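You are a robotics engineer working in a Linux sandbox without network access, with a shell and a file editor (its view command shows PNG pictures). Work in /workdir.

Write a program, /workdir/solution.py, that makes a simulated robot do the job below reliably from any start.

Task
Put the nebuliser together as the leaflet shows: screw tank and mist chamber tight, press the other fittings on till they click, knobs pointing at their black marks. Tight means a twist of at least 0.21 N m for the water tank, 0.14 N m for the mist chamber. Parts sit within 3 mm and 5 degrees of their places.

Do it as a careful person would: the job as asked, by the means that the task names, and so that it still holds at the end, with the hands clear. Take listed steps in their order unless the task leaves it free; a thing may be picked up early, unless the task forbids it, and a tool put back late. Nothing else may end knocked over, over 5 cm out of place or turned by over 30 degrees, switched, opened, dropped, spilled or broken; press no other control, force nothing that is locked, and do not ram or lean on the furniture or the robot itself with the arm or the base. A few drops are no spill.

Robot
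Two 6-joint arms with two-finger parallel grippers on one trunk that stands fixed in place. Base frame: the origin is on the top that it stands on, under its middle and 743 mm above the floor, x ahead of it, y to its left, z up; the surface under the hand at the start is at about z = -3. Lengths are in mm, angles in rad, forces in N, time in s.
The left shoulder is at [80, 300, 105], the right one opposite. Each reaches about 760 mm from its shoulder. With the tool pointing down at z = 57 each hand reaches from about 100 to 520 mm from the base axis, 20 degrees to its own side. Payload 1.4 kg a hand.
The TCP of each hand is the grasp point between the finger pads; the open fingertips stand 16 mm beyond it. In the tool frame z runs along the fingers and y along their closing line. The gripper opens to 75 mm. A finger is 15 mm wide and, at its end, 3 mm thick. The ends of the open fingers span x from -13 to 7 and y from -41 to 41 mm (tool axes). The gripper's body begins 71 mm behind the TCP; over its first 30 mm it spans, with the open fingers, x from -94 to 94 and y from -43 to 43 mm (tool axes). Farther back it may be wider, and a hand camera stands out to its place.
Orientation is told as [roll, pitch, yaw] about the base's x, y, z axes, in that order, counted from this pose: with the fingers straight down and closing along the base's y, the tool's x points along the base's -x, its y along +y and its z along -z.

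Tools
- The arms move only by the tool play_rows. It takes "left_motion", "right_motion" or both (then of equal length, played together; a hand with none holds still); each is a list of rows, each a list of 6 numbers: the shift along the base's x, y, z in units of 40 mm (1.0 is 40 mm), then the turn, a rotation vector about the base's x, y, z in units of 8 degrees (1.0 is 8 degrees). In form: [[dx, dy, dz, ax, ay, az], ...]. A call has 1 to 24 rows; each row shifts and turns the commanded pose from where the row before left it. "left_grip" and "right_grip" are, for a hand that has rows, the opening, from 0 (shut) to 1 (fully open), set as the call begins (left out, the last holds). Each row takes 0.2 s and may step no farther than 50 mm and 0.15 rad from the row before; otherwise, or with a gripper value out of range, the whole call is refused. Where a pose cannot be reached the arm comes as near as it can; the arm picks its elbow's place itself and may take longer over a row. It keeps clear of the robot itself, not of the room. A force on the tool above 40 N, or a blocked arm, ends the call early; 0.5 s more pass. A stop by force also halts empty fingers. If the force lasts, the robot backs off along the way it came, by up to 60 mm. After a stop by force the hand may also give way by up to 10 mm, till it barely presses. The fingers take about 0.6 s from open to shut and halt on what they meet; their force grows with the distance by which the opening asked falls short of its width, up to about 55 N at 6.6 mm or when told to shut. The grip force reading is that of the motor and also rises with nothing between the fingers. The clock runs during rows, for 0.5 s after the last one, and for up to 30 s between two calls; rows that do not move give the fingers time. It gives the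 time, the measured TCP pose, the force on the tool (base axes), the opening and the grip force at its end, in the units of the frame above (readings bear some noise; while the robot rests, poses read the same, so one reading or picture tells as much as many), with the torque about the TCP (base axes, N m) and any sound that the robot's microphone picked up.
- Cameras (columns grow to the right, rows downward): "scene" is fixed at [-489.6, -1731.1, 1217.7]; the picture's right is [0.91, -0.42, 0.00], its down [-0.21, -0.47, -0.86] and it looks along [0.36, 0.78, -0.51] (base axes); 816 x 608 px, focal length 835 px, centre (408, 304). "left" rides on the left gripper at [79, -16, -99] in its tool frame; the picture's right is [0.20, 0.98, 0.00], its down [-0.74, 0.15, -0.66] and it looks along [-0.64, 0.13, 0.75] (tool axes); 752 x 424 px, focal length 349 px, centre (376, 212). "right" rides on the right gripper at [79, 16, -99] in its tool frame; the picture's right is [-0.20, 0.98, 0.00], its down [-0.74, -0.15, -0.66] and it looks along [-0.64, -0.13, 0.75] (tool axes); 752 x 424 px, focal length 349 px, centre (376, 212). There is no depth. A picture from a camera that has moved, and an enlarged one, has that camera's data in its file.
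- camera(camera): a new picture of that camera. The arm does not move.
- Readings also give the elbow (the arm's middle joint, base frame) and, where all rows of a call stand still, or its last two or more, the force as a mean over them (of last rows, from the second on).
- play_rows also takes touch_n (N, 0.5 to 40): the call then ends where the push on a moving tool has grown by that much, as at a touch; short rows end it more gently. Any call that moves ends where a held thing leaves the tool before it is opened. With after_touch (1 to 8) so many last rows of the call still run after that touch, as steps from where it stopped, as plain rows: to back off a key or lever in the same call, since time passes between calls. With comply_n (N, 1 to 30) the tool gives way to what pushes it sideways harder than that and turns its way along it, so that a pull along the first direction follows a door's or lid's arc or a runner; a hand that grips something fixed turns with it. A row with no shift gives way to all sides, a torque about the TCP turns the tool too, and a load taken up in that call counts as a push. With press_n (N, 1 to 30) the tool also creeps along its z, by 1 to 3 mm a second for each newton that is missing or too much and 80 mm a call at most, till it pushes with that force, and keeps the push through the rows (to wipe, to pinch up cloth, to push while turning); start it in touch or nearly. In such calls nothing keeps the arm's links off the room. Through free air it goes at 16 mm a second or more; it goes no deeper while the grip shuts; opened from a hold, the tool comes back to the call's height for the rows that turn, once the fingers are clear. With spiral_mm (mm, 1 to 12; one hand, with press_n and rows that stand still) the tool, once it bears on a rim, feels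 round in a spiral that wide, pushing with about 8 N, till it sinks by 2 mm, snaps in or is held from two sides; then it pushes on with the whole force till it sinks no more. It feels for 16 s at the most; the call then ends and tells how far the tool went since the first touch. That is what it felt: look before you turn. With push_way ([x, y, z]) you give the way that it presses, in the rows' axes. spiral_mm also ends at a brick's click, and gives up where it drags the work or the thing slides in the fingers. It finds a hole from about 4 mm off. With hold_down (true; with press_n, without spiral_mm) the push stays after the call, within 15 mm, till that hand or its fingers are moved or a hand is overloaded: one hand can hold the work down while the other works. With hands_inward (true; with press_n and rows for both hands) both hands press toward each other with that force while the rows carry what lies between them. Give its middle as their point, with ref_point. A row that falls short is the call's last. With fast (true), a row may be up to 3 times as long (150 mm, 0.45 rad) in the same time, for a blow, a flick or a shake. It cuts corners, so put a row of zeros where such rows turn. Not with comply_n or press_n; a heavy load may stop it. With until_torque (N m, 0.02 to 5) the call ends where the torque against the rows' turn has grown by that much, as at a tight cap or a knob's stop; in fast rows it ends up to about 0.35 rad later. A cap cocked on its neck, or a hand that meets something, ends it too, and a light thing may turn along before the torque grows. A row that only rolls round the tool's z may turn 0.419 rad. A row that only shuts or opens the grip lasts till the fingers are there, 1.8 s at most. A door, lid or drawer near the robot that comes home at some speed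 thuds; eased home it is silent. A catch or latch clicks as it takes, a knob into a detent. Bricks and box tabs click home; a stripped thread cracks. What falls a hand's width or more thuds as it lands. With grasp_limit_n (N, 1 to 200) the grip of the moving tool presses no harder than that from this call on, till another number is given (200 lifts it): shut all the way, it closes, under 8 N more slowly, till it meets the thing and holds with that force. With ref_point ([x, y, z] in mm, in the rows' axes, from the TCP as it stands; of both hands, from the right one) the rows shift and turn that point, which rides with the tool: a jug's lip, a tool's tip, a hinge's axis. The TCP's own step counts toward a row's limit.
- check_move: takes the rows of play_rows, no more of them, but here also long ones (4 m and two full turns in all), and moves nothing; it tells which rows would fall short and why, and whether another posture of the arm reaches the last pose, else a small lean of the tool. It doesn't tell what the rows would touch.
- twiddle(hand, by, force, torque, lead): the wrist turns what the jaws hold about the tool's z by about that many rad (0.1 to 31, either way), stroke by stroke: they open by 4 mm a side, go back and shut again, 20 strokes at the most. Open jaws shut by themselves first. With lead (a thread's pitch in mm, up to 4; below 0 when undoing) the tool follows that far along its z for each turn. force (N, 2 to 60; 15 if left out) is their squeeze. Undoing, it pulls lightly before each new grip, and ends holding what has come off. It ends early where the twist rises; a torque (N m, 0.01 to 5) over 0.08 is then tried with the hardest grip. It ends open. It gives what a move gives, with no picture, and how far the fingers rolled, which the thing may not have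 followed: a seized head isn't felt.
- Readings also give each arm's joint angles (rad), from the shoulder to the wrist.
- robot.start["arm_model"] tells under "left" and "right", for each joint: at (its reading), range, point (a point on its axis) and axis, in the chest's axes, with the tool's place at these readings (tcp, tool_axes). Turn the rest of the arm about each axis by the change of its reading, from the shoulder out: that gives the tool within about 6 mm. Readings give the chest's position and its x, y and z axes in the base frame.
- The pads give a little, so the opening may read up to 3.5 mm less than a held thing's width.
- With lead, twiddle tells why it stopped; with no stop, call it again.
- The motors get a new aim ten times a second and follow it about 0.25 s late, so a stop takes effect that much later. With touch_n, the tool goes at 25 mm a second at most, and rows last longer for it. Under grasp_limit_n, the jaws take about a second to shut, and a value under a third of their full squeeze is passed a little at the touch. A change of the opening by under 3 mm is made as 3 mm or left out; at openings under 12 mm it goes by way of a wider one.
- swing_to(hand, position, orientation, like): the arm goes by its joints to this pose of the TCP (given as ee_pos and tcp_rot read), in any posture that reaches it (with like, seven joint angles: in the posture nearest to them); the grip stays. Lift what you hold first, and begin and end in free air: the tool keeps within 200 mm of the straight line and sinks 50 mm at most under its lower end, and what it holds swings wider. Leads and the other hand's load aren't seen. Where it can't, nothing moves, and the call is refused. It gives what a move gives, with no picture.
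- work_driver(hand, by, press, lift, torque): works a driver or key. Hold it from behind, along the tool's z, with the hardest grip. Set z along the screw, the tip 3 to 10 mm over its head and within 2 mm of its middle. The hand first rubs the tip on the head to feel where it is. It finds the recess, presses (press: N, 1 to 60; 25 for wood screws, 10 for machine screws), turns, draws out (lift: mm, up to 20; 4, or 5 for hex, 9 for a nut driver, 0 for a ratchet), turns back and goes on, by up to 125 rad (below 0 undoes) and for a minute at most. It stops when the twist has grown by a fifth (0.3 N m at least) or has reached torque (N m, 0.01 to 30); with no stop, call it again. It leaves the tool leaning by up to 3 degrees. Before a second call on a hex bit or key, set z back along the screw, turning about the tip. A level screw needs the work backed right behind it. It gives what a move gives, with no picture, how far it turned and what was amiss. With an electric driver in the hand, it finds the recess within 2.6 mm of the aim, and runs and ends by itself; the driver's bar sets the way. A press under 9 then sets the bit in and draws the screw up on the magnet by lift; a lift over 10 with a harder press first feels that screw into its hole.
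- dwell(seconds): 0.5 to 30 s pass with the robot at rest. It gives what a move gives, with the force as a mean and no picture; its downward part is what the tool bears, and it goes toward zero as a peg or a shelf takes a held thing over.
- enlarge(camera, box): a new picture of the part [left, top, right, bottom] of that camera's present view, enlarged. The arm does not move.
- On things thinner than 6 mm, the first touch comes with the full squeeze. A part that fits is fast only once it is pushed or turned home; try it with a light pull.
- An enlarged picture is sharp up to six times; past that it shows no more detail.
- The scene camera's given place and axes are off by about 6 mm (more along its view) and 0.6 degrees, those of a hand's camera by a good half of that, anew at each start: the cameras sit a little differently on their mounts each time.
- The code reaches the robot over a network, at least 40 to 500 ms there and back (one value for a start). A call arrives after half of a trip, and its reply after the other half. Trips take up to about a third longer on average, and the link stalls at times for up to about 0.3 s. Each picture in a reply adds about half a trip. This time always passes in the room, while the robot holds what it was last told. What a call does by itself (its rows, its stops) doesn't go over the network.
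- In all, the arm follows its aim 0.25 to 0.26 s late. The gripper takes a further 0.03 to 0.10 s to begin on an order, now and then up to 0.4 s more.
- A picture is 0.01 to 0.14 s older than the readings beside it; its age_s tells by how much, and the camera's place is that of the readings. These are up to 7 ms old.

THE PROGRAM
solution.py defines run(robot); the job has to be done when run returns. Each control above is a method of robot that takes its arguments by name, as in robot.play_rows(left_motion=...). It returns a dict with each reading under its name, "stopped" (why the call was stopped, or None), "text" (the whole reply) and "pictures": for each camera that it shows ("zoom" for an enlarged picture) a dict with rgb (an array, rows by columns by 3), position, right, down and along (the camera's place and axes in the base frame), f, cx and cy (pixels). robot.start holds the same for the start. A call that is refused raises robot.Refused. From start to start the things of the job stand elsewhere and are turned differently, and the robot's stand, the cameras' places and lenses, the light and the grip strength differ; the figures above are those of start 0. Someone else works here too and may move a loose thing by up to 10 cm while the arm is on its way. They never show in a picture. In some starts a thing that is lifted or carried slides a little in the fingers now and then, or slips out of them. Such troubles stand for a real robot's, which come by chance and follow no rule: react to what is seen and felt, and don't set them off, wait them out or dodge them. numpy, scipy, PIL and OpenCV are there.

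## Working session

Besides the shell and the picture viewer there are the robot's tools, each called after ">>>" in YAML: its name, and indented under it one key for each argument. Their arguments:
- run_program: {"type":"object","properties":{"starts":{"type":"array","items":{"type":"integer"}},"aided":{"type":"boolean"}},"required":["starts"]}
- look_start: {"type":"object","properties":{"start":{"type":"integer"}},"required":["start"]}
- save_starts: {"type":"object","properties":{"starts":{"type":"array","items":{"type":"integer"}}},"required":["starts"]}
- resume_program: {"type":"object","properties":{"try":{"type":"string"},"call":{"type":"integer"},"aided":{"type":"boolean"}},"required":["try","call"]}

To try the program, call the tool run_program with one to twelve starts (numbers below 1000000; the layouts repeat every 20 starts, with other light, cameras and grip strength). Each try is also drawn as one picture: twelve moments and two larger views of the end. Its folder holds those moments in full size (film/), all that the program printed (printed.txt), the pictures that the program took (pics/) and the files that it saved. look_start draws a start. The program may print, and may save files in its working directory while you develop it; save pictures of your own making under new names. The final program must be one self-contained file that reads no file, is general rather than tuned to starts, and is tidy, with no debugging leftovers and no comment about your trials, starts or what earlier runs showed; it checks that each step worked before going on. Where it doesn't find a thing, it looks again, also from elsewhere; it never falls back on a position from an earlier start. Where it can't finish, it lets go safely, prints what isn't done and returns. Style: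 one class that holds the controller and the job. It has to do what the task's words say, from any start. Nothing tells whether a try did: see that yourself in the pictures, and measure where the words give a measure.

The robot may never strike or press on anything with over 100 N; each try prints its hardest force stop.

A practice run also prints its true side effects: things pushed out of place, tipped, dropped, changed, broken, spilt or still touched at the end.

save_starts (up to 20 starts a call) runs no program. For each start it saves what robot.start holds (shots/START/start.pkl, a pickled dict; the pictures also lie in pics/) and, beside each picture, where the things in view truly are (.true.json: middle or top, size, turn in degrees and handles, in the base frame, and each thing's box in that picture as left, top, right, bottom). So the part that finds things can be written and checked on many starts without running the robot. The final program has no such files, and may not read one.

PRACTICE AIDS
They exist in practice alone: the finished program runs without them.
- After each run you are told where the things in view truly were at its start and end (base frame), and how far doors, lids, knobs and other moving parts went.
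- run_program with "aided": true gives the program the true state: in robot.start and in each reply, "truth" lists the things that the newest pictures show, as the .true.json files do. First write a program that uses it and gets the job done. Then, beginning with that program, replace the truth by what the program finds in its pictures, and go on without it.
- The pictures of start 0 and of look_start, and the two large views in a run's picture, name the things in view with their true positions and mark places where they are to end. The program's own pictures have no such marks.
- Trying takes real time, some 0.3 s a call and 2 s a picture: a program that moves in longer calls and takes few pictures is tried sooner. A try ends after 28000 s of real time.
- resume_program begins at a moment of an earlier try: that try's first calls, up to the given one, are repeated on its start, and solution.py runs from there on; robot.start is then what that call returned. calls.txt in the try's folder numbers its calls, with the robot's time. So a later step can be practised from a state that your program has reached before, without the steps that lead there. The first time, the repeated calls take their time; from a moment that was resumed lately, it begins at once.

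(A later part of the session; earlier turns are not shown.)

>>> run_program:
  starts: [60,61,62,63,64,65,66,67,68,69]

```text
start 60: the program ran to its end; ended at 1407 s after 634 calls; force stops 0; side effects: none; picture: runs/035_start60/film.png
truly, at the start (base frame, mm): nebuliser unit middle [307.0, -32.0, 28.0], turned 91.0 degrees; dose cup middle [240.0, 210.0, 18.0], turned -82.0 degrees; mist baffle middle [288.0, 272.0, 26.0], turned -82.0 degrees; air filter middle [261.0, -301.0, 14.0], turned -86.0 degrees; water tank middle [336.0, 330.0, 20.0], turned -82.0 degrees; mist chamber middle [225.0, 320.0, 30.0], turned -82.0 degrees; pleated tube middle [350.0, 225.0, 21.0], turned -82.0 degrees; mouthpiece middle [376.0, -228.0, 16.0], turned -86.0 degrees; filter cover middle [266.0, -231.0, 16.0], turned -86.0 degrees; battery pack middle [393.0, -348.0, 24.0], turned -66.0 degrees; timer knob middle [254.0, -372.0, 10.0], turned -61.0 degrees; mist knob middle [324.0, -365.0, 10.0], turned -121.0 degrees; controls tray middle [321.0, -297.0, 4.0], turned -86.0 degrees; chamber tray middle [288.0, 268.0, 4.0], turned -82.0 degrees; nebuliser leaflet middle [542.0, 16.0, 130.0], turned -87.0 degrees
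truly, at the end (base frame, mm): nebuliser unit middle [318.0, -25.0, 28.0], turned 80.0 degrees; dose cup middle [308.0, -84.0, 76.0], turned -160.0 degrees; mist baffle middle [309.0, -84.0, 86.0], turned -174.0 degrees; water tank middle [308.0, -84.0, 63.0], turned 167.0 degrees; mist chamber middle [308.0, -84.0, 103.0], turned -70.0 degrees; pleated tube middle [308.0, -84.0, 140.0], turned -129.0 degrees; mouthpiece middle [318.0, -85.0, 163.0], turned 81.0 degrees; filter cover middle [292.0, -10.0, 58.0], turned 2.0 degrees; battery pack middle [302.0, 49.0, 66.0], turned 80.0 degrees; timer knob middle [351.0, -20.0, 52.0], turned 80.0 degrees; mist knob middle [361.0, 39.0, 52.0], turned 80.0 degrees; chamber tray middle [288.0, 268.0, 4.0], turned -82.0 degrees; controls tray middle [321.0, -297.0, 4.0], turned -86.0 degrees; nebuliser leaflet middle [542.0, 16.0, 130.0], turned -87.0 degrees

start 61: the program ran to its end; ended at 1058 s after 533 calls; force stops 0; side effects: none; picture: runs/035_start61/film.png
truly, at the start (base frame, mm): nebuliser unit middle [282.0, 45.0, 33.0], turned -2.0 degrees; dose cup middle [266.0, 277.0, 22.0], turned -94.0 degrees; mist baffle middle [332.0, 335.0, 30.0], turned -94.0 degrees; water tank middle [398.0, 388.0, 24.0], turned -94.0 degrees; mist chamber middle [274.0, 402.0, 35.0], turned -94.0 degrees; pleated tube middle [390.0, 269.0, 25.0], turned -94.0 degrees; mouthpiece middle [358.0, -160.0, 18.0], turned -94.0 degrees; filter cover middle [253.0, -148.0, 18.0], turned -94.0 degrees; battery pack middle [359.0, -276.0, 28.0], turned -74.0 degrees; timer knob middle [223.0, -282.0, 11.0], turned -69.0 degrees; mist knob middle [291.0, -284.0, 11.0], turned -129.0 degrees; chamber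 tray middle [332.0, 330.0, 6.0], turned -94.0 degrees; controls tray middle [297.0, -219.0, 4.0], turned -94.0 degrees; nebuliser leaflet middle [552.0, 28.0, 130.0], turned -94.0 degrees
truly, at the end (base frame, mm): nebuliser unit middle [282.0, 45.0, 33.0], turned -2.0 degrees; dose cup middle [216.0, 48.0, 87.0], turned -175.0 degrees; mist baffle middle [215.0, 48.0, 98.0], turned -162.0 degrees; water tank middle [215.0, 48.0, 72.0], turned -135.0 degrees; mist chamber middle [215.0, 48.0, 117.0], turned 11.0 degrees; pleated tube middle [215.0, 48.0, 158.0], turned -141.0 degrees; mouthpiece middle [215.0, 37.0, 185.0], turned -3.0 degrees; filter cover middle [296.0, 76.0, 67.0], turned -104.0 degrees; battery pack middle [362.0, 73.0, 76.0], turned -3.0 degrees; timer knob middle [293.0, 9.0, 60.0], turned -3.0 degrees; mist knob middle [359.0, 7.0, 60.0], turned -3.0 degrees; chamber tray middle [332.0, 330.0, 6.0], turned -94.0 degrees; controls tray middle [297.0, -219.0, 4.0], turned -94.0 degrees; nebuliser leaflet middle [552.0, 28.0, 130.0], turned -94.0 degrees
mist knob: the mist knob isn't where it was

start 62: the program ran to its end; ended at 1512 s after 700 calls; force stops 0; side effects: none; picture: runs/035_start62/film.png
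truly, at the start (base frame, mm): nebuliser unit middle [258.0, 79.0, 33.0], turned 49.0 degrees; dose cup middle [318.0, 302.0, 21.0], turned -103.0 degrees; mist baffle middle [395.0, 350.0, 29.0], turned -103.0 degrees; air filter middle [216.0, -178.0, 15.0], turned -103.0 degrees; water tank middle [471.0, 394.0, 23.0], turned -103.0 degrees; mist chamber middle [347.0, 427.0, 35.0], turned -103.0 degrees; pleated tube middle [444.0, 273.0, 25.0], turned -103.0 degrees; mouthpiece middle [345.0, -142.0, 18.0], turned -103.0 degrees; filter cover middle [241.0, -113.0, 17.0], turned -103.0 degrees; battery pack middle [327.0, -259.0, 27.0], turned -83.0 degrees; mist knob middle [257.0, -256.0, 10.0], turned -138.0 degrees; chamber tray middle [394.0, 345.0, 5.0], turned -103.0 degrees; controls tray middle [274.0, -191.0, 3.0], turned -103.0 degrees; nebuliser leaflet middle [576.0, 44.0, 129.0], turned -102.0 degrees
truly, at the end (base frame, mm): nebuliser unit middle [214.0, 106.0, 33.0], turned 49.0 degrees; dose cup middle [169.0, 54.0, 88.0], turned -173.0 degrees; mist baffle middle [169.0, 54.0, 100.0], turned -174.0 degrees; water tank middle [169.0, 54.0, 73.0], turned -159.0 degrees; mist chamber middle [169.0, 54.0, 119.0], turned -88.0 degrees; pleated tube middle [169.0, 54.0, 162.0], turned -159.0 degrees; mouthpiece middle [177.0, 47.0, 189.0], turned 49.0 degrees; filter cover middle [198.0, 137.0, 67.0], turned -84.0 degrees; battery pack middle [243.0, 189.0, 77.0], turned 49.0 degrees; timer knob middle [250.0, 92.0, 60.0], turned 50.0 degrees; mist knob middle [295.0, 144.0, 60.0], turned 52.0 degrees; controls tray middle [274.0, -191.0, 3.0], turned -103.0 degrees; chamber tray middle [394.0, 345.0, 5.0], turned -103.0 degrees; nebuliser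 leaflet middle [576.0, 44.0, 129.0], turned -102.0 degrees

start 63: the program ran to its end; ended at 1184 s after 596 calls; force stops 0; side effects: none; picture: runs/035_start63/film.png
truly, at the start (base frame, mm): nebuliser unit middle [310.0, 60.0, 26.0], turned -161.0 degrees; dose cup middle [340.0, 268.0, 15.0], turned -105.0 degrees; mist baffle middle [413.0, 311.0, 23.0], turned -105.0 degrees; air filter middle [215.0, -211.0, 10.0], turned -105.0 degrees; water tank middle [484.0, 349.0, 17.0], turned -105.0 degrees; mist chamber middle [370.0, 384.0, 28.0], turned -105.0 degrees; pleated tube middle [455.0, 238.0, 19.0], turned -105.0 degrees; mouthpiece middle [345.0, -179.0, 13.0], turned -105.0 degrees; filter cover middle [242.0, -147.0, 12.0], turned -105.0 degrees; battery pack middle [324.0, -295.0, 21.0], turned -85.0 degrees; mist knob middle [254.0, -290.0, 5.0], turned -140.0 degrees; chamber tray middle [411.0, 306.0, 0.0], turned -105.0 degrees; controls tray middle [273.0, -226.0, -1.0], turned -105.0 degrees; nebuliser leaflet middle [581.0, 22.0, 125.0], turned -105.0 degrees
truly, at the end (base frame, mm): nebuliser unit middle [310.0, 61.0, 26.0], turned -161.0 degrees; dose cup middle [370.0, 82.0, 78.0], turned -138.0 degrees; mist baffle middle [369.0, 81.0, 88.0], turned -138.0 degrees; water tank middle [371.0, 82.0, 64.0], turned 154.0 degrees; mist chamber middle [371.0, 82.0, 107.0], turned 99.0 degrees; pleated tube middle [371.0, 82.0, 146.0], turned -133.0 degrees; mouthpiece middle [367.0, 92.0, 171.0], turned -161.0 degrees; filter cover middle [309.0, 29.0, 59.0], turned -78.0 degrees; battery pack middle [248.0, 8.0, 68.0], turned -161.0 degrees; timer knob middle [288.0, 89.0, 52.0], turned -161.0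 degrees; mist knob middle [228.0, 68.0, 52.0], turned -161.0 degrees; chamber tray middle [413.0, 306.0, 0.0], turned -104.0 degrees; controls tray middle [273.0, -226.0, -1.0], turned -105.0 degrees

start 64: the program ran to its end; ended at 1302 s after 581 calls; force stops 0; side effects: none; picture: runs/035_start64/film.png
truly, at the start (base frame, mm): nebuliser unit middle [309.0, 30.0, 30.0], turned -15.0 degrees; dose cup middle [251.0, 252.0, 19.0], turned -87.0 degrees; mist baffle middle [307.0, 314.0, 27.0], turned -87.0 degrees; air filter middle [289.0, -255.0, 14.0], turned -86.0 degrees; water tank middle [364.0, 371.0, 21.0], turned -87.0 degrees; mist chamber middle [245.0, 371.0, 32.0], turned -87.0 degrees; pleated tube middle [370.0, 257.0, 22.0], turned -87.0 degrees; mouthpiece middle [408.0, -178.0, 16.0], turned -86.0 degrees; filter cover middle [294.0, -182.0, 16.0], turned -86.0 degrees; battery pack middle [426.0, -302.0, 25.0], turned -66.0 degrees; timer knob middle [282.0, -329.0, 9.0], turned -61.0 degrees; mist knob middle [355.0, -321.0, 9.0], turned -121.0 degrees; controls tray middle [351.0, -251.0, 2.0], turned -86.0 degrees; chamber tray middle [308.0, 309.0, 4.0], turned -87.0 degrees; nebuliser leaflet middle [569.0, 42.0, 129.0], turned -86.0 degrees
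truly, at the end (base frame, mm): nebuliser unit middle [309.0, 31.0, 30.0], turned -17.0 degrees; dose cup middle [248.0, 49.0, 81.0], turned -161.0 degrees; mist baffle middle [249.0, 49.0, 92.0], turned -163.0 degrees; water tank middle [248.0, 49.0, 67.0], turned 161.0 degrees; mist chamber middle [248.0, 49.0, 110.0], turned -110.0 degrees; pleated tube middle [248.0, 49.0, 149.0], turned -134.0 degrees; mouthpiece middle [245.0, 39.0, 174.0], turned -17.0 degrees; filter cover middle [329.0, 56.0, 62.0], turned -110.0 degrees; battery pack middle [390.0, 38.0, 71.0], turned -16.0 degrees; timer knob middle [311.0, -5.0, 55.0], turned -16.0 degrees; mist knob middle [371.0, -23.0, 55.0], turned -16.0 degrees; chamber tray middle [308.0, 309.0, 4.0], turned -87.0 degrees; controls tray middle [351.0, -251.0, 2.0], turned -86.0 degrees; nebuliser leaflet middle [569.0, 42.0, 129.0], turned -86.0 degrees

start 65: the program ran to its end; ended at 1561 s after 665 calls; force stops 0; side effects: none; picture: runs/035_start65/film.png
truly, at the start (base frame, mm): nebuliser unit middle [287.0, 173.0, 27.0], turned 101.0 degrees; dose cup middle [174.0, 358.0, 15.0], turned -76.0 degrees; mist baffle middle [220.0, 436.0, 24.0], turned -76.0 degrees; air filter middle [296.0, -118.0, 9.0], turned -76.0 degrees; water tank middle [267.0, 508.0, 17.0], turned -76.0 degrees; mist chamber middle [143.0, 481.0, 29.0], turned -76.0 degrees; pleated tube middle [297.0, 390.0, 19.0], turned -76.0 degrees; mouthpiece middle [402.0, -19.0, 12.0], turned -76.0 degrees; filter cover middle [288.0, -43.0, 12.0], turned -76.0 degrees; battery pack middle [443.0, -141.0, 21.0], turned -56.0 degrees; timer knob middle [303.0, -194.0, 4.0], turned -51.0 degrees; mist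 knob middle [374.0, -173.0, 4.0], turned -111.0 degrees; nebuliser leaflet middle [522.0, 224.0, 123.0], turned -76.0 degrees; controls tray middle [358.0, -102.0, -3.0], turned -76.0 degrees; chamber tray middle [221.0, 431.0, -1.0], turned -76.0 degrees
truly, at the end (base frame, mm): nebuliser unit middle [287.0, 174.0, 27.0], turned 99.0 degrees; dose cup middle [297.0, 107.0, 81.0], turned 179.0 degrees; mist baffle middle [297.0, 108.0, 93.0], turned 173.0 degrees; mist chamber middle [297.0, 107.0, 112.0], turned -148.0 degrees; pleated tube middle [297.0, 107.0, 154.0], turned -141.0 degrees; mouthpiece middle [308.0, 109.0, 180.0], turned 100.0 degrees; filter cover middle [253.0, 181.0, 61.0], turned -73.0 degrees; battery pack middle [243.0, 248.0, 70.0], turned 100.0 degrees; timer knob middle [320.0, 192.0, 54.0], turned 99.0 degrees; mist knob middle [309.0, 259.0, 54.0], turned 99.0 degrees; chamber tray middle [221.0, 431.0, -1.0], turned -76.0 degrees; nebuliser leaflet middle [522.0, 224.0, 123.0], turned -76.0 degrees; controls tray middle [358.0, -102.0, -3.0], turned -76.0 degrees

start 66: the program ran to its end; ended at 1340 s after 661 calls; force stops 0; side effects: none; picture: runs/035_start66/film.png
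truly, at the start (base frame, mm): nebuliser unit middle [326.0, -35.0, 31.0], turned -180.0 degrees; dose cup middle [243.0, 196.0, 19.0], turned -77.0 degrees; mist baffle middle [291.0, 271.0, 28.0], turned -77.0 degrees; air filter middle [349.0, -285.0, 14.0], turned -77.0 degrees; water tank middle [340.0, 341.0, 21.0], turned -77.0 degrees; mist chamber middle [216.0, 319.0, 33.0], turned -77.0 degrees; pleated tube middle [366.0, 223.0, 23.0], turned -77.0 degrees; mouthpiece middle [459.0, -189.0, 16.0], turned -77.0 degrees; filter cover middle [343.0, -209.0, 16.0], turned -77.0 degrees; battery pack middle [496.0, -313.0, 26.0], turned -57.0 degrees; timer knob middle [353.0, -361.0, 9.0], turned -52.0 degrees; mist knob middle [426.0, -343.0, 9.0], turned -112.0 degrees; controls tray middle [412.0, -271.0, 2.0], turned -77.0 degrees; chamber tray middle [292.0, 266.0, 3.0], turned -77.0 degrees; nebuliser leaflet middle [586.0, 50.0, 128.0], turned -77.0 degrees
truly, at the end (base frame, mm): nebuliser unit middle [327.0, -35.0, 31.0], turned 180.0 degrees; dose cup middle [394.0, -35.0, 85.0], turned -131.0 degrees; mist baffle middle [394.0, -35.0, 96.0], turned -145.0 degrees; water tank middle [394.0, -35.0, 70.0], turned -138.0 degrees; mist chamber middle [394.0, -35.0, 115.0], turned 142.0 degrees; pleated tube middle [394.0, -35.0, 157.0], turned -116.0 degrees; mouthpiece middle [394.0, -23.0, 184.0], turned -180.0 degrees; filter cover middle [314.0, -66.0, 65.0], turned -70.0 degrees; timer knob middle [314.0, 1.0, 58.0], turned 177.0 degrees; chamber tray middle [292.0, 266.0, 3.0], turned -77.0 degrees; controls tray middle [412.0, -271.0, 2.0], turned -77.0 degrees

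start 67: the program ran to its end; ended at 1111 s after 531 calls; force stops 0; side effects: none; picture: runs/035_start67/film.png
truly, at the start (base frame, mm): nebuliser unit middle [252.0, 5.0, 32.0], turned -39.0 degrees; dose cup middle [280.0, 225.0, 21.0], turned -96.0 degrees; mist baffle middle [347.0, 279.0, 29.0], turned -96.0 degrees; water tank middle [413.0, 327.0, 23.0], turned -96.0 degrees; mist chamber middle [293.0, 346.0, 34.0], turned -96.0 degrees; pleated tube middle [400.0, 212.0, 25.0], turned -96.0 degrees; mouthpiece middle [352.0, -215.0, 18.0], turned -96.0 degrees; filter cover middle [244.0, -198.0, 18.0], turned -96.0 degrees; battery pack middle [347.0, -335.0, 27.0], turned -76.0 degrees; timer knob middle [206.0, -335.0, 11.0], turned -71.0 degrees; mist knob middle [276.0, -340.0, 11.0], turned -131.0 degrees; chamber tray middle [346.0, 274.0, 6.0], turned -96.0 degrees; controls tray middle [286.0, -273.0, 5.0], turned -96.0 degrees; nebuliser leaflet middle [554.0, -26.0, 130.0], turned -96.0 degrees
truly, at the end (base frame, mm): nebuliser unit middle [251.0, 5.0, 32.0], turned -40.0 degrees; dose cup middle [201.0, 47.0, 84.0], turned 142.0 degrees; mist baffle middle [201.0, 47.0, 95.0], turned 110.0 degrees; water tank middle [202.0, 46.0, 70.0], turned -91.0 degrees; mist chamber middle [202.0, 46.0, 114.0], turned -110.0 degrees; pleated tube middle [202.0, 46.0, 153.0], turned -144.0 degrees; mouthpiece middle [195.0, 38.0, 179.0], turned -40.0 degrees; filter cover middle [280.0, 20.0, 65.0], turned -123.0 degrees; battery pack middle [329.0, -21.0, 74.0], turned -41.0 degrees; timer knob middle [238.0, -29.0, 58.0], turned -40.0 degrees; mist knob middle [288.0, -71.0, 58.0], turned -40.0 degrees; controls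 tray middle [286.0, -273.0, 5.0], turned -96.0 degrees; chamber tray middle [346.0, 274.0, 6.0], turned -96.0 degrees; nebuliser leaflet middle [554.0, -26.0, 130.0], turned -96.0 degrees
mist chamber: the left arm was stopped (out of reach)

start 68: the program ran to its end; ended at 1121 s after 535 calls; force stops 0; side effects: none; picture: runs/035_start68/film.png
truly, at the start (base frame, mm): nebuliser unit middle [323.0, 77.0, 32.0], turned 72.0 degrees; dose cup middle [267.0, 294.0, 21.0], turned -91.0 degrees; mist baffle middle [328.0, 354.0, 29.0], turned -91.0 degrees; air filter middle [260.0, -200.0, 16.0], turned -91.0 degrees; water tank middle [390.0, 408.0, 23.0], turned -91.0 degrees; mist chamber middle [269.0, 415.0, 34.0], turned -91.0 degrees; pleated tube middle [388.0, 292.0, 24.0], turned -91.0 degrees; mouthpiece middle [382.0, -136.0, 18.0], turned -91.0 degrees; filter cover middle [271.0, -129.0, 18.0], turned -91.0 degrees; battery pack middle [390.0, -258.0, 27.0], turned -71.0 degrees; timer knob middle [247.0, -272.0, 11.0], turned -66.0 degrees; mist knob middle [318.0, -271.0, 11.0], turned -126.0 degrees; chamber tray middle [328.0, 349.0, 6.0], turned -91.0 degrees; controls tray middle [321.0, -201.0, 4.0], turned -91.0 degrees; nebuliser leaflet middle [564.0, 71.0, 130.0], turned -91.0 degrees
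truly, at the end (base frame, mm): nebuliser unit middle [323.0, 77.0, 32.0], turned 72.0 degrees; dose cup middle [302.0, 16.0, 84.0], turned -169.0 degrees; mist baffle middle [302.0, 16.0, 95.0], turned -162.0 degrees; mist chamber middle [302.0, 16.0, 113.0], turned 17.0 degrees; pleated tube middle [303.0, 16.0, 153.0], turned -139.0 degrees; mouthpiece middle [313.0, 12.0, 179.0], turned 73.0 degrees; filter cover middle [298.0, 98.0, 64.0], turned -50.0 degrees; battery pack middle [318.0, 160.0, 73.0], turned 72.0 degrees; timer knob middle [359.0, 78.0, 58.0], turned 72.0 degrees; mist knob middle [379.0, 139.0, 58.0], turned 72.0 degrees; chamber tray middle [328.0, 349.0, 6.0], turned -91.0 degrees; controls tray middle [321.0, -201.0, 4.0], turned -91.0 degrees; nebuliser leaflet middle [564.0, 71.0, 130.0], turned -91.0 degrees

start 69: the program ran to its end; ended at 1297 s after 569 calls; force stops 0; side effects: none; picture: runs/035_start69/film.png
truly, at the start (base frame, mm): nebuliser unit middle [323.0, 18.0, 33.0], turned -2.0 degrees; dose cup middle [317.0, 298.0, 22.0], turned -97.0 degrees; mist baffle middle [384.0, 350.0, 30.0], turned -97.0 degrees; air filter middle [237.0, -211.0, 17.0], turned -97.0 degrees; water tank middle [450.0, 396.0, 24.0], turned -97.0 degrees; mist chamber middle [332.0, 416.0, 35.0], turned -97.0 degrees; pleated tube middle [435.0, 283.0, 25.0], turned -97.0 degrees; mouthpiece middle [367.0, -160.0, 19.0], turned -97.0 degrees; filter cover middle [256.0, -141.0, 19.0], turned -97.0 degrees; battery pack middle [361.0, -283.0, 28.0], turned -77.0 degrees; mist knob middle [288.0, -288.0, 12.0], turned -132.0 degrees; chamber tray middle [383.0, 345.0, 7.0], turned -97.0 degrees; controls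 tray middle [298.0, -219.0, 6.0], turned -97.0 degrees; nebuliser leaflet middle [583.0, 96.0, 132.0], turned -99.0 degrees
truly, at the end (base frame, mm): nebuliser unit middle [323.0, 17.0, 33.0], turned -3.0 degrees; dose cup middle [260.0, 20.0, 84.0], turned -166.0 degrees; mist baffle middle [259.0, 20.0, 95.0], turned -158.0 degrees; water tank middle [259.0, 21.0, 70.0], turned 169.0 degrees; mist chamber middle [259.0, 21.0, 113.0], turned -55.0 degrees; pleated tube middle [259.0, 21.0, 152.0], turned -144.0 degrees; mouthpiece middle [259.0, 10.0, 177.0], turned -3.0 degrees; filter cover middle [336.0, 47.0, 65.0], turned -46.0 degrees; battery pack middle [400.0, 44.0, 75.0], turned -3.0 degrees; timer knob middle [333.0, -17.0, 58.0], turned -3.0 degrees; mist knob middle [396.0, -20.0, 58.0], turned -3.0 degrees; controls tray middle [298.0, -219.0, 6.0], turned -97.0 degrees; chamber tray middle [383.0, 345.0, 7.0], turned -97.0 degrees; nebuliser leaflet middle [583.0, 96.0, 132.0], turned -99.0 degrees
```

```bash
cd /workdir && cp -r src old/src_ctx7 && cp solution.py old/solution_035.py && ls runs | tail -15 && wc -l solution.py src/*.py && ls dev
```

```text
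034_start18
034_start54
034_start56
034_start57
034_start59
035_start60
035_start61
035_start62
035_start63
035_start64
035_start65
035_start66
035_start67
035_start68
035_start69
  1654 solution.py
   147 src/a_geometry.py
   100 src/b_shapes.py
   294 src/c_vision.py
   190 src/d_arm.py
    62 src/e_parts.py
   223 src/f_belief.py
   161 src/g_motion.py
   148 src/h_find.py
   329 src/i_job.py
  3308 total
__pycache__
_all.py
bench.pkl
bench.py
body.pkl
bsee.py
build.sh
calib.py
core.py
crop.py
det.pkl
det_out.pkl
drift.py
exp.py
fit_006_start2_unit.pkl
fit_006_start9_unit.pkl
full.py
gr.py
harness.py
jl.py
leaf.py
mkbench.py
mv.py
p.sh
plays.py
q.sh
rep.py
resume.sh
rig.py
see.py
st.py
sum.py
t_align.py
t_align2.py
t_body.py
t_cover.py
t_det.py
t_det2.py
t_det3.py
t_fing.py
t_fing2.py
t_id.py
t_ik.py
t_kin.py
t_kin2.py
t_lag.py
t_lens.py
t_parts.py
t_plan.py
t_res.py
t_side.py
t_slip.py
t_stiff.py
t_tmp.py
t_unit.py
t_yaw.py
truths.py
util.py
w.py
whole.py
```

```bash
cd /workdir; ls runs/035_start60 runs/035_start60/film; for i in 60 61 62 63 64 65 66 67 68 69; do echo == $i; cat runs/035_start$i/printed.txt | cut -c1-200; tail -1 runs/035_start$i/calls.txt | cut -c1-120; done
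```

```text
runs/035_start60:
calls.txt
film
film.png
pics
printed.txt
solution.py

runs/035_start60/film:
00_0s.png
01_45s.png
02_99s.png
03_147s.png
04_210s.png
05_336s.png
06_469s.png
07_725s.png
08_851s.png
09_997s.png
10_1234s.png
11_1407s.png
== 60
634 1406.4 s play_rows
== 61
mist knob: the mist knob isn't where it was
533 1058.1 s play_rows
== 62
700 1512.3 s play_rows
== 63
596 1183.5 s play_rows
== 64
581 1302.1 s play_rows
== 65
665 1561.2 s play_rows
== 66
661 1340.0 s play_rows
== 67
mist chamber: the left arm was stopped (out of reach)
531 1111.0 s play_rows
== 68
535 1120.6 s play_rows
== 69
569 1297.1 s play_rows
```

```bash
cd /workdir && cat src/e_parts.py src/i_job.py
```

```text
# ---------------------------------------------------------------- the job's parts

FIRM = 50  # N of grip


def part(seat, way, mouth, width, hold, bulk, fit="click", keyed=False, twist=0.0, squeeze=FIRM):
    """seat: its place on the unit; way and mouth: how far above that it may first meet something, and where its
    close fit begins; width and hold: the breadth and height at which the fingers take it; bulk: the room it takes;
    twist: the N m that count as tight. Lengths are for a unit 230 mm long; the true size is measured."""
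    return SimpleNamespace(seat=np.array(seat, float), way=way, mouth=mouth, width=width, hold=hold, bulk=bulk, fit=fit,
                           keyed=keyed, twist=twist, squeeze=squeeze, height=max(prism[6] for prism in bulk),
                           radius=max(np.hypot(*prism[:2]) + np.hypot(*prism[2:4]) + prism[4] for prism in bulk))


def post(radius, bottom, top, x=0, y=0):
    return x, y, 0, 0, radius, bottom, top


PARTS = {  # in the leaflet's order
    "water tank": part((-64, 0, 50), 12, 12, 56, 17, [post(28, 0, 42)], "screw", twist=0.21),
    "dose cup": part((-64, 0, 66), 26, 7, 44.5, 32, [post(25.7, 0, 28), post(22.3, 0, 38)], "rest", squeeze=12),
    "mist baffle": part((-64, 0, 69), 35, 7, 12, 39, [post(15, 0, 33), post(6, 0, 54)], "rest"),
    "mist chamber": part((-64, 0, 82), 41, 11.5, 59.5, 7, [post(29.8, 0, 37), post(20, 0, 45), post(11, 0, 64)],
                         "screw", twist=0.14),
    "air filter": part((12, 30, 50), 14, 8, 28, 17, [post(14, 0, 28)], "rest", squeeze=6),
    "battery pack": part((76, 30, 50), 18, 17, 26, 26, [(0, 0, 22, 10, 3, 0, 50)], keyed=True),
    "filter cover": part((12, 30, 50), 28, 12, 44, 10, [post(22, 0, 32)]),
    "timer knob": part((12, -34, 50.3), 11, 10, 28, 4.5, [post(14, 0, 18)], keyed=True),
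    "mist knob": part((76, -34, 50.3), 11, 10, 28, 4.5, [post(14, 0, 18)], keyed=True),
    "pleated tube": part((-64, 0, 132), 14, 13, 29.4, 17, [post(14.7, 0, 31), post(11, 0, 45)]),
    "mouthpiece": part((-64, 0, 164), 13, 12, 29.4, 6, [post(14.7, 0, 32.5), (0, -20, 11, 14, 2, 15, 32)],
                       keyed=True),
}
UNIT_BULK = [(0, 0, 93, 46, 22, 0, 50), post(33, 0, 62, -64), post(18, 0, 64, 12, 30), (76, 30, 28, 16, 1, 0, 68),
             post(4, 0, 62, 12, -34), post(4, 0, 62, 76, -34)]
TRUNK = [post(45, 0, 600)]
TRAY_FLOOR, TRAY_RIM = 3.9, 17
TIP = 18.9  # from the TCP down to the tips of leaning fingers
YAWS, TILTS = np.radians(np.arange(0, 360, 7.5)), np.radians(np.arange(5, 51, 5))
TURNS_TO_TRY = {"unit": YAWS, "mouthpiece": YAWS[::2], "battery pack": YAWS[24::2]}  # the rest look round
GRASP_AXES = np.array([[pose(axes=tool_axes(yaw, tilt)) for tilt in TILTS] for yaw in YAWS])
LOOSE_HEIGHT = 72  # nothing that lies about is taller
PARKING_HEIGHT = 270
LOOKOUTS = [(300, 50, 0), (300, 300, 0), (300, 250, -1.2), (300, 420, 0.9), (220, 180, -0.6), (420, 200, 0.5),
            (260, 450, 0.8), (200, 0, 0), (190, 330, -1.4)]  # where the left hand looks (x, y) and how it is turned
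STANCES = [(260, 0, 0.35, NEARLY_SHUT), (230, 0.7, 0.2, FULL_OPENING),
           (230, -0.7, 0.5, 35)]  # for looks at the unit: distance, turn, tilt and opening of the hand
FINGERS = ("finger+", "finger-")
GAZE = np.array([0, -0.2, 0.98])  # the direction in which a hand's camera sees past the fingers

# Doubts about a pose: shifts along x, y and z, then turns about them (for the unit: x, y and its turn).
STANDING = [5, 5, 0.7, 0.004, 0.004, 0.1]
GRASPED = [1.5, 1.5, 1, 0.04, 0.04, 0.04]
SLID = [3, 3, 4, 0.1, 0.1, 0.1]
FITTED = [0.4, 0.4, 1.5, 0.01, 0.01, 0.05]
UNIT_TOUCHED, UNIT_PUSHED, UNIT_FOUND = [0.7, 0.7, 0.008], [6, 6, 0.06], [20, 20, 0.1]


class Setback(Exception):
    """A step didn't work."""


    # ------------------------------------------------------------ choosing grasps

    def grasps(self, name):
        """Tool poses in the part's frame, by yaw and tilt, and its width at each yaw (0 where it can't be held)."""
        part = PARTS[name]
        widths = np.full(len(YAWS), part.width * self.size)
        if name == "battery pack":
            widths = self.size * np.select([abs(np.sin(YAWS)) < 0.01, abs(np.cos(YAWS)) < 0.01], [26, 50])
        if name == "mouthpiece":
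            widths *= abs(np.cos(YAWS)) < 0.15
        return raised(GRASP_AXES, part.hold * self.size + TIP), widths

    def withdrawn(self, name, tools):
        """Grasping poses drawn back till the fingertips are above the part."""
        depth = (PARTS[name].height - PARTS[name].hold) * self.size + 8
        result = tools.copy()
        result[..., :3, 3] += depth * tools[..., :3, 2] / tools[..., 2:3, 2]
        return result

    def room(self, hand, name, tools, opening):
        """How far the hand at work on a part is, at each tool pose, from everything else."""
        balls = hand_balls(self.arms[hand], min(opening, FULL_OPENING))
        points = placed(tools, balls[:, :3])
        over_rim = np.where(balls[:, 2] < -30, points[..., 2] - self.table - TRAY_RIM, np.inf)
        return (np.minimum(self.distances(points, [name]), over_rim) - balls[:, 3] + 8 * (balls[:, 2] > 5)).min(-1)

    def awkwardness(self, name, frame, gap, lift):
        """For each hand and grasp on the part at this pose: how cramped the arm, the opened fingers and the view are."""
        grasps, widths = self.grasps(name)
        tools, top = frame @ grasps, apply(frame, (PARTS[name].height * self.size + 15) * UP)
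        stages, costs = np.array([tools, self.withdrawn(name, tools), raised(tools, lift)]), []
        for hand, arm in self.arms.items():
            joints = self.posture(hand, stages)
            spare, room = leeway(arm, joints).min(0), np.zeros(tools.shape[:2])
            for width in np.unique(widths[widths > 0]):
                some = (spare > 0.04) & (widths == width)[:, None]
                room[some] = self.room(hand, name, stages[:, some], width + gap).min(0)
            sight = self.distances(np.linspace((tools @ arm.mount)[..., :3, 3], top, 8), [name]).min(0)
            cost = (4 / np.maximum(room, 0.1)) ** 2 + (0.08 / np.maximum(spare, 0.01)) ** 2 + np.clip(2 - sight / 6, 0, 3)
            cost += ((TILTS - 0.3) / 0.5) ** 2 + (joints[0, ..., 5] / 2) ** 2
            cost += (min(SIDES[hand] * top[1] + 100, 0) / 100) ** 2
            for poses in self.shunned:
                cost += 4 * np.exp(-(((tools - poses[hand]) / [0.8, 0.8, 0.8, 120]) ** 2).sum((-2, -1)))
            costs.append(np.where((room > 1) & (spare > 0.04), cost, np.inf))
        return np.array(costs)

    def leg(self, name, take, put, goal):
        """The easiest way to carry a part to a pose, given the awkwardness at both ends."""
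        grasps, widths = self.grasps(name)
        same_grasp = np.where(np.eye(len(YAWS)) + (not PARTS[name].keyed), 0, np.inf)[..., None]
        total = take[:, :, None] + put[:, None] + same_grasp
        hand, first, second, tilt = np.unravel_index(total.argmin(), total.shape)
        return SimpleNamespace(cost=total.min(), hand=HANDS[hand], grasp=grasps[first, tilt], width=widths[first],
                               goal=goal, spin=pose(axes=rot_z(YAWS[second] - YAWS[first])))

    def free_places(self, name):
        """Poses at which the part can be put down."""
        return [pose(spot, rot_z(yaw)) for spot in self.spots for yaw in YAWS[::4]
                if self.distances(spot[None] + 10 * UP, [name])[0] > PARTS[name].radius * self.size + 3]

    def plan(self, name):
        """The next leg of a part's way: to its seat (no goal), or to where it can be taken anew."""
        take = self.awkwardness(name, self.frame(name), 20, 50)
        put = self.awkwardness(name, self.seat(name), 10, PARTS[name].way * self.size + 15)
        legs = [self.leg(name, take, put, None)]
        if legs[0].cost > 4:
            for place in self.free_places(name):
                there = self.awkwardness(name, place, 20, 50)
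                legs.append(self.leg(name, take, there, place))
                legs[-1].cost += 3 + 1.5 * self.leg(name, there, put, None).cost
        best = min(legs, key=lambda leg: leg.cost)
        if best.cost == np.inf:
            raise Setback(f"no hand can bring the {name} to its place")
        return best

    # ------------------------------------------------------------ carrying

    def tool_for(self, hand, name, frame):
        """The tool's pose that brings the held part to that pose."""
        return frame @ inverse(self.frame(name)) @ self.tool(hand)

    def off_seat(self, name):
        return inverse(self.seat(name)) @ self.frame(name)

    def engaged(self, name):
        """Whether the part has entered its seat."""
        x, y, z = self.off_seat(name)[:3, 3]
        return self.clicked() or (np.hypot(x, y) < 8 and z < PARTS[name].mouth * self.size - 3.5)

    def clicked(self):
        return "snap" in self.heard or "click" in self.heard

    def close_on(self, hand, name, width):
        """Shuts the fingers on the part; where they meet something broader below, once more a little higher."""
        for _ in range(2):
            self.grip(hand, 0, PARTS[name].squeeze)
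            if width - 9 < self.opening(hand) < width + 3:
                return
            self.grip(hand, max(self.opening(hand), width) + 10)
            self.settle(hand, raised(self.tool(hand), 2.5), 1)
        self.slide(hand, self.withdrawn(name, self.tool(hand)))
        raise Setback(f"the fingers missed the {name}")

    def grasp(self, name, leg):
        hand = leg.hand
        self.travel(hand, self.withdrawn(name, self.frame(name) @ leg.grasp), leg.width + 20)
        if not self.fit(self.close_up(hand, name, 15), [name], STANDING, FAIR_FIT):
            raise Setback(f"the {name} isn't where it was")
        tool = self.frame(name) @ leg.grasp
        self.settle(hand, self.withdrawn(name, tool), 4)
        self.slide(hand, tool)
        self.settle(hand, tool, 1.2)
        self.close_on(hand, name, leg.width)
        self.believe(name, hand, self.frame(name), GRASPED[:5] + [0.015 if "knob" in name else GRASPED[5]])

    def look_at_load(self, hand, name):
        """Sees how the part sits in the fingers. False if that is far from how it sat."""
        return self.fit(self.close_up(hand, name, 15), [name], SLID)

    def let_go(self, hand, name, opening):
        self.drive(hand, [self.joints(hand)], press=0)
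        self.grip(hand, opening)
        if self.opening(hand) < min(opening, FULL_OPENING) - 5:
            self.grip(hand, max(self.opening(hand) - 4, 1))  # fingers that are spread against something would drag it
        self.slide(hand, self.withdrawn(name, self.tool(hand)))

    def leave_in_seat(self, hand, name):
        self.believe(name, "unit", self.seat(name), FITTED)
        self.doubt("unit", UNIT_TOUCHED)
        self.let_go(hand, name, max(self.opening(hand), PARTS[name].width * self.size) + 10)

    def put_down(self, hand, name, place):
        self.travel(hand, self.tool_for(hand, name, raised(place, 25)))
        self.look_at_load(hand, name)
        self.slide(hand, self.tool_for(hand, name, raised(place, -1)), 6, press=3)
        self.believe(name, "table", place, STANDING)
        self.let_go(hand, name, self.opening(hand) + 20)

    def line_up(self, hand, name, offset):
        """Brings the held part to that pose over its seat, by sight of both."""
        for turn in range(5):
            view = self.close_up(hand, name, 30) if turn else self.picture(hand)
            self.fit(view, [name], SLID)
            if not self.fit(view, self.group("unit"), None if turn else UNIT_PUSHED) and not turn:
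                raise Setback("the unit isn't where it was")
            goal, frame = self.seat(name) @ offset, self.frame(name)
            if turn and separation(frame, raised(goal, np.clip(frame[2, 3] - goal[2, 3], -3, 3))) < 0.6 + 0.2 * turn:
                return
            self.settle(hand, self.tool_for(hand, name, goal))

    # ------------------------------------------------------------ fastening

    def bear_down(self, hand, line, force):
        """Pushes straight down with the tool near the upright through `line`, jiggling so that nothing binds."""
        arm, place = self.arms[hand], self.tool(hand)[:3, 3]
        joints = self.posture(hand, pose(place + (line[:3, 3] - place) * [0.4, 0.4, 0], line[:3, :3])) - self.slack[hand]
        sideways = 3 * np.array([(0, 0), (1, 0), (0, 1), (-1, 0), (0, -1), (0.5, 0), (0, 0), (0, 0)])
        return self.play(hand, joints + strain(arm, joints, np.c_[sideways, np.full(len(sideways), -force)]))

    def insert(self, hand, name, spin):
        """Brings the held part into its seat and fastens it; where it lands on the rim or jams, it is lined up anew."""
        part = PARTS[name]

        def offset(height, aside=(0, 0)):
            return pose([*aside, height * self.size]) @ spin

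        def over_seat(*where):
            return self.tool_for(hand, name, self.seat(name) @ offset(*where))

        hover = 4 + (part.way if part.fit == "rest" else part.mouth)
        self.travel(hand, over_seat(part.way + 15))
        if hover < part.way:
            self.line_up(hand, name, offset(part.way + 4))
            self.slide(hand, over_seat(hover), 4)
        for aside in ((0, 0), (0, 0), (0, 1.5), (0, -1.5), (1.5, 0), (-1.5, 0)):
            self.line_up(hand, name, offset(hover, aside))
            self.slide(hand, over_seat(part.mouth - 6, aside), 3, press=2)
            for force in (5, 9):
                if not self.engaged(name):
                    self.bear_down(hand, over_seat(0, aside), force)
                    self.look_at_load(hand, name)
            if self.engaged(name) and self.fasten(hand, name, spin):
                return
            self.slide(hand, over_seat(hover + 3), 4)
            self.doubt("unit", UNIT_TOUCHED)
        raise Setback(f"the {name} doesn't go in")

    def press_home(self, hand, line):
        """Presses harder and harder. True if the part clicked."""
        for force in (8, 14, 19, 24, 28, 32):
            if self.clicked() or not self.bear_down(hand, line, force):
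                break
        return self.clicked()

    def fasten(self, hand, name, spin):
        """Brings a part that has entered its seat home. True if it is fast as far as can be felt and heard."""
        line = self.tool_for(hand, name, self.seat(name) @ spin)
        if PARTS[name].fit == "click":
            return self.press_home(hand, line)
        if self.off_seat(name)[2, 3] > 3:
            self.bear_down(hand, line, 5)
        return PARTS[name].fit == "rest" or self.screw(hand, name)

    def screw(self, hand, name):
        """Turns the held part clockwise about its own axis, stroke by stroke. True once it is tight."""
        arm, width = self.arms[hand], PARTS[name].width * self.size
        axis, first, thread = pose(self.seat(name)[:3, 3] * [1, 1, 0]), self.tool(hand), self.off_seat(name)[2, 3]
        turned_by, easy = 0.0, False

        def arc(angles):
            level = raised(first, -min(0.55 * turned_by, thread))
            return np.array([axis @ pose(axes=rot_z(angle)) @ inverse(axis) @ level for angle in angles])

        def angle_now():
            return turn_of(self.tool(hand)[:3, :3] @ first[:3, :3].T)[2]

        def sweep(angle, pace, **options):
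            return self.drive(hand, self.posture(hand, arc(np.linspace(angle_now(), angle, 24)[1:])), pace, **options)

        angles = np.linspace(-2.5, 2.5, 51)
        cramped = self.room(hand, name, arc(angles), width + 12) < 4
        blocked = angles[cramped | (leeway(arm, self.posture(hand, arc(angles))) < 0.08)]
        low, high = blocked[blocked < -0.15].max(initial=-2.5) + 0.1, blocked[blocked > 0.15].min(initial=2.5) - 0.1
        while turned_by < 18:
            if angle_now() < low + 0.1:
                self.drive(hand, [self.joints(hand)], press=0)
                self.grip(hand, width + 12)
                sweep(high if easy else min(high, low + 1.0), 30)
                self.settle(hand, arc([angle_now()])[0], 1.2)
                self.close_on(hand, name, width)
                easy = False
            before = angle_now()
            if easy:
                done = sweep(max(low, before - 0.62), 9, press=5, until_torque=0.15)
            else:
                done = sweep(before - 0.08, 9, press=5)  # the soft wrist gives 0.8 N m at most for so short a turn
            gained, twist = before - angle_now(), self.reading[hand + "_torque"][2]
            turned_by += max(gained, 0.02)
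            if done and gained < 0.018 and twist > PARTS[name].twist + 0.25:
                return True
            easy = done and twist < 0.22
        return False

    def is_home(self, hand, name):
        """Looks, if need be from several sides, whether a part that was let go sits in its place."""
        middle = PARTS[name].height * self.size / 2 * UP
        for yaw in (None, 0.7, -0.7):
            if yaw is not None:
                self.look_from(hand, apply(self.seat(name), middle), 200, yaw, 0.4)
            view = self.close_up(hand, name, 30)
            self.fit(view, [other for other in self.group("unit") if other != name], UNIT_PUSHED)
            if self.fit(view, [name], SLID):
                off = self.off_seat(name)
                if norm(apply(off, middle) - middle) < 2.7 and norm(off[:2, 2]) < 0.08:
                    return True
        return False

    def attempt(self, name):
        """Takes the part one leg on its way. True if it is then fitted."""
        part = PARTS[name]
        self.locate(name)
        self.heard = ""
        leg, entered = self.plan(name), self.engaged(name)
        hand, fast = leg.hand, False
        self.grasp(name, leg)
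        if entered:
            fast = self.fasten(hand, name, pose(axes=rot_z(0 if part.keyed else turn_of(self.off_seat(name)[:3, :3])[2])))
        if not fast:
            self.slide(hand, raised(self.tool(hand), max(40, part.way + 15)))
            if not (self.look_at_load(hand, name) or self.look_at_load(hand, name)):
                raise Setback(f"the {name} doesn't sit in the fingers as it should")
            if leg.goal is not None:
                self.put_down(hand, name, leg.goal @ leg.spin)
                return False
            self.insert(hand, name, leg.spin)
        self.leave_in_seat(hand, name)
        return self.clicked() or self.is_home(hand, name)

    def free_hands(self):
        """Puts down what is still held."""
        for hand in HANDS:
            self.drive(hand, [self.joints(hand)], press=0)
            for name in self.carried_by(hand):
                if self.engaged(name):
                    self.leave_in_seat(hand, name)
                    continue
                self.grip(hand, 0, PARTS[name].squeeze)
                if self.opening(hand) < 2.5:
                    self.believe(name, "table", self.frame(name), STANDING)
                    self.missing.add(name)
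                    continue
                places = self.free_places(name)
                tools = self.tool_for(hand, name, np.array(places))
                spare = np.minimum(leeway(self.arms[hand], self.posture(hand, np.array([tools, raised(tools, 30)]))).min(0),
                                   self.room(hand, name, tools, self.opening(hand) + 20) / 50)
                self.put_down(hand, name, places[spare.argmax()])

    def fit_part(self, name):
        self.shunned = []
        for _ in range(8):
            try:
                if self.shunned:
                    self.free_hands()
                    self.locate("unit")
                if self.attempt(name):
                    return
            except Setback as setback:
                print(f"{name}: {setback}")
                self.shunned.append({hand: self.tool(hand) for hand in HANDS})
        raise Setback(f"the {name} can't be fitted")

    def assemble(self):
        to_do = list(PARTS)
        try:
            self.survey()
            while to_do:
                self.fit_part(to_do[0])
                to_do.pop(0)
        except Setback as setback:
            print(f"Stopped: {setback}. Not fitted: {', '.join(to_do)}.")
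        with suppress(Setback):
            self.free_hands()
        for hand in HANDS:
            with suppress(Setback):
                self.park(hand)


def run(robot):
    Assembler(robot).assemble()
```

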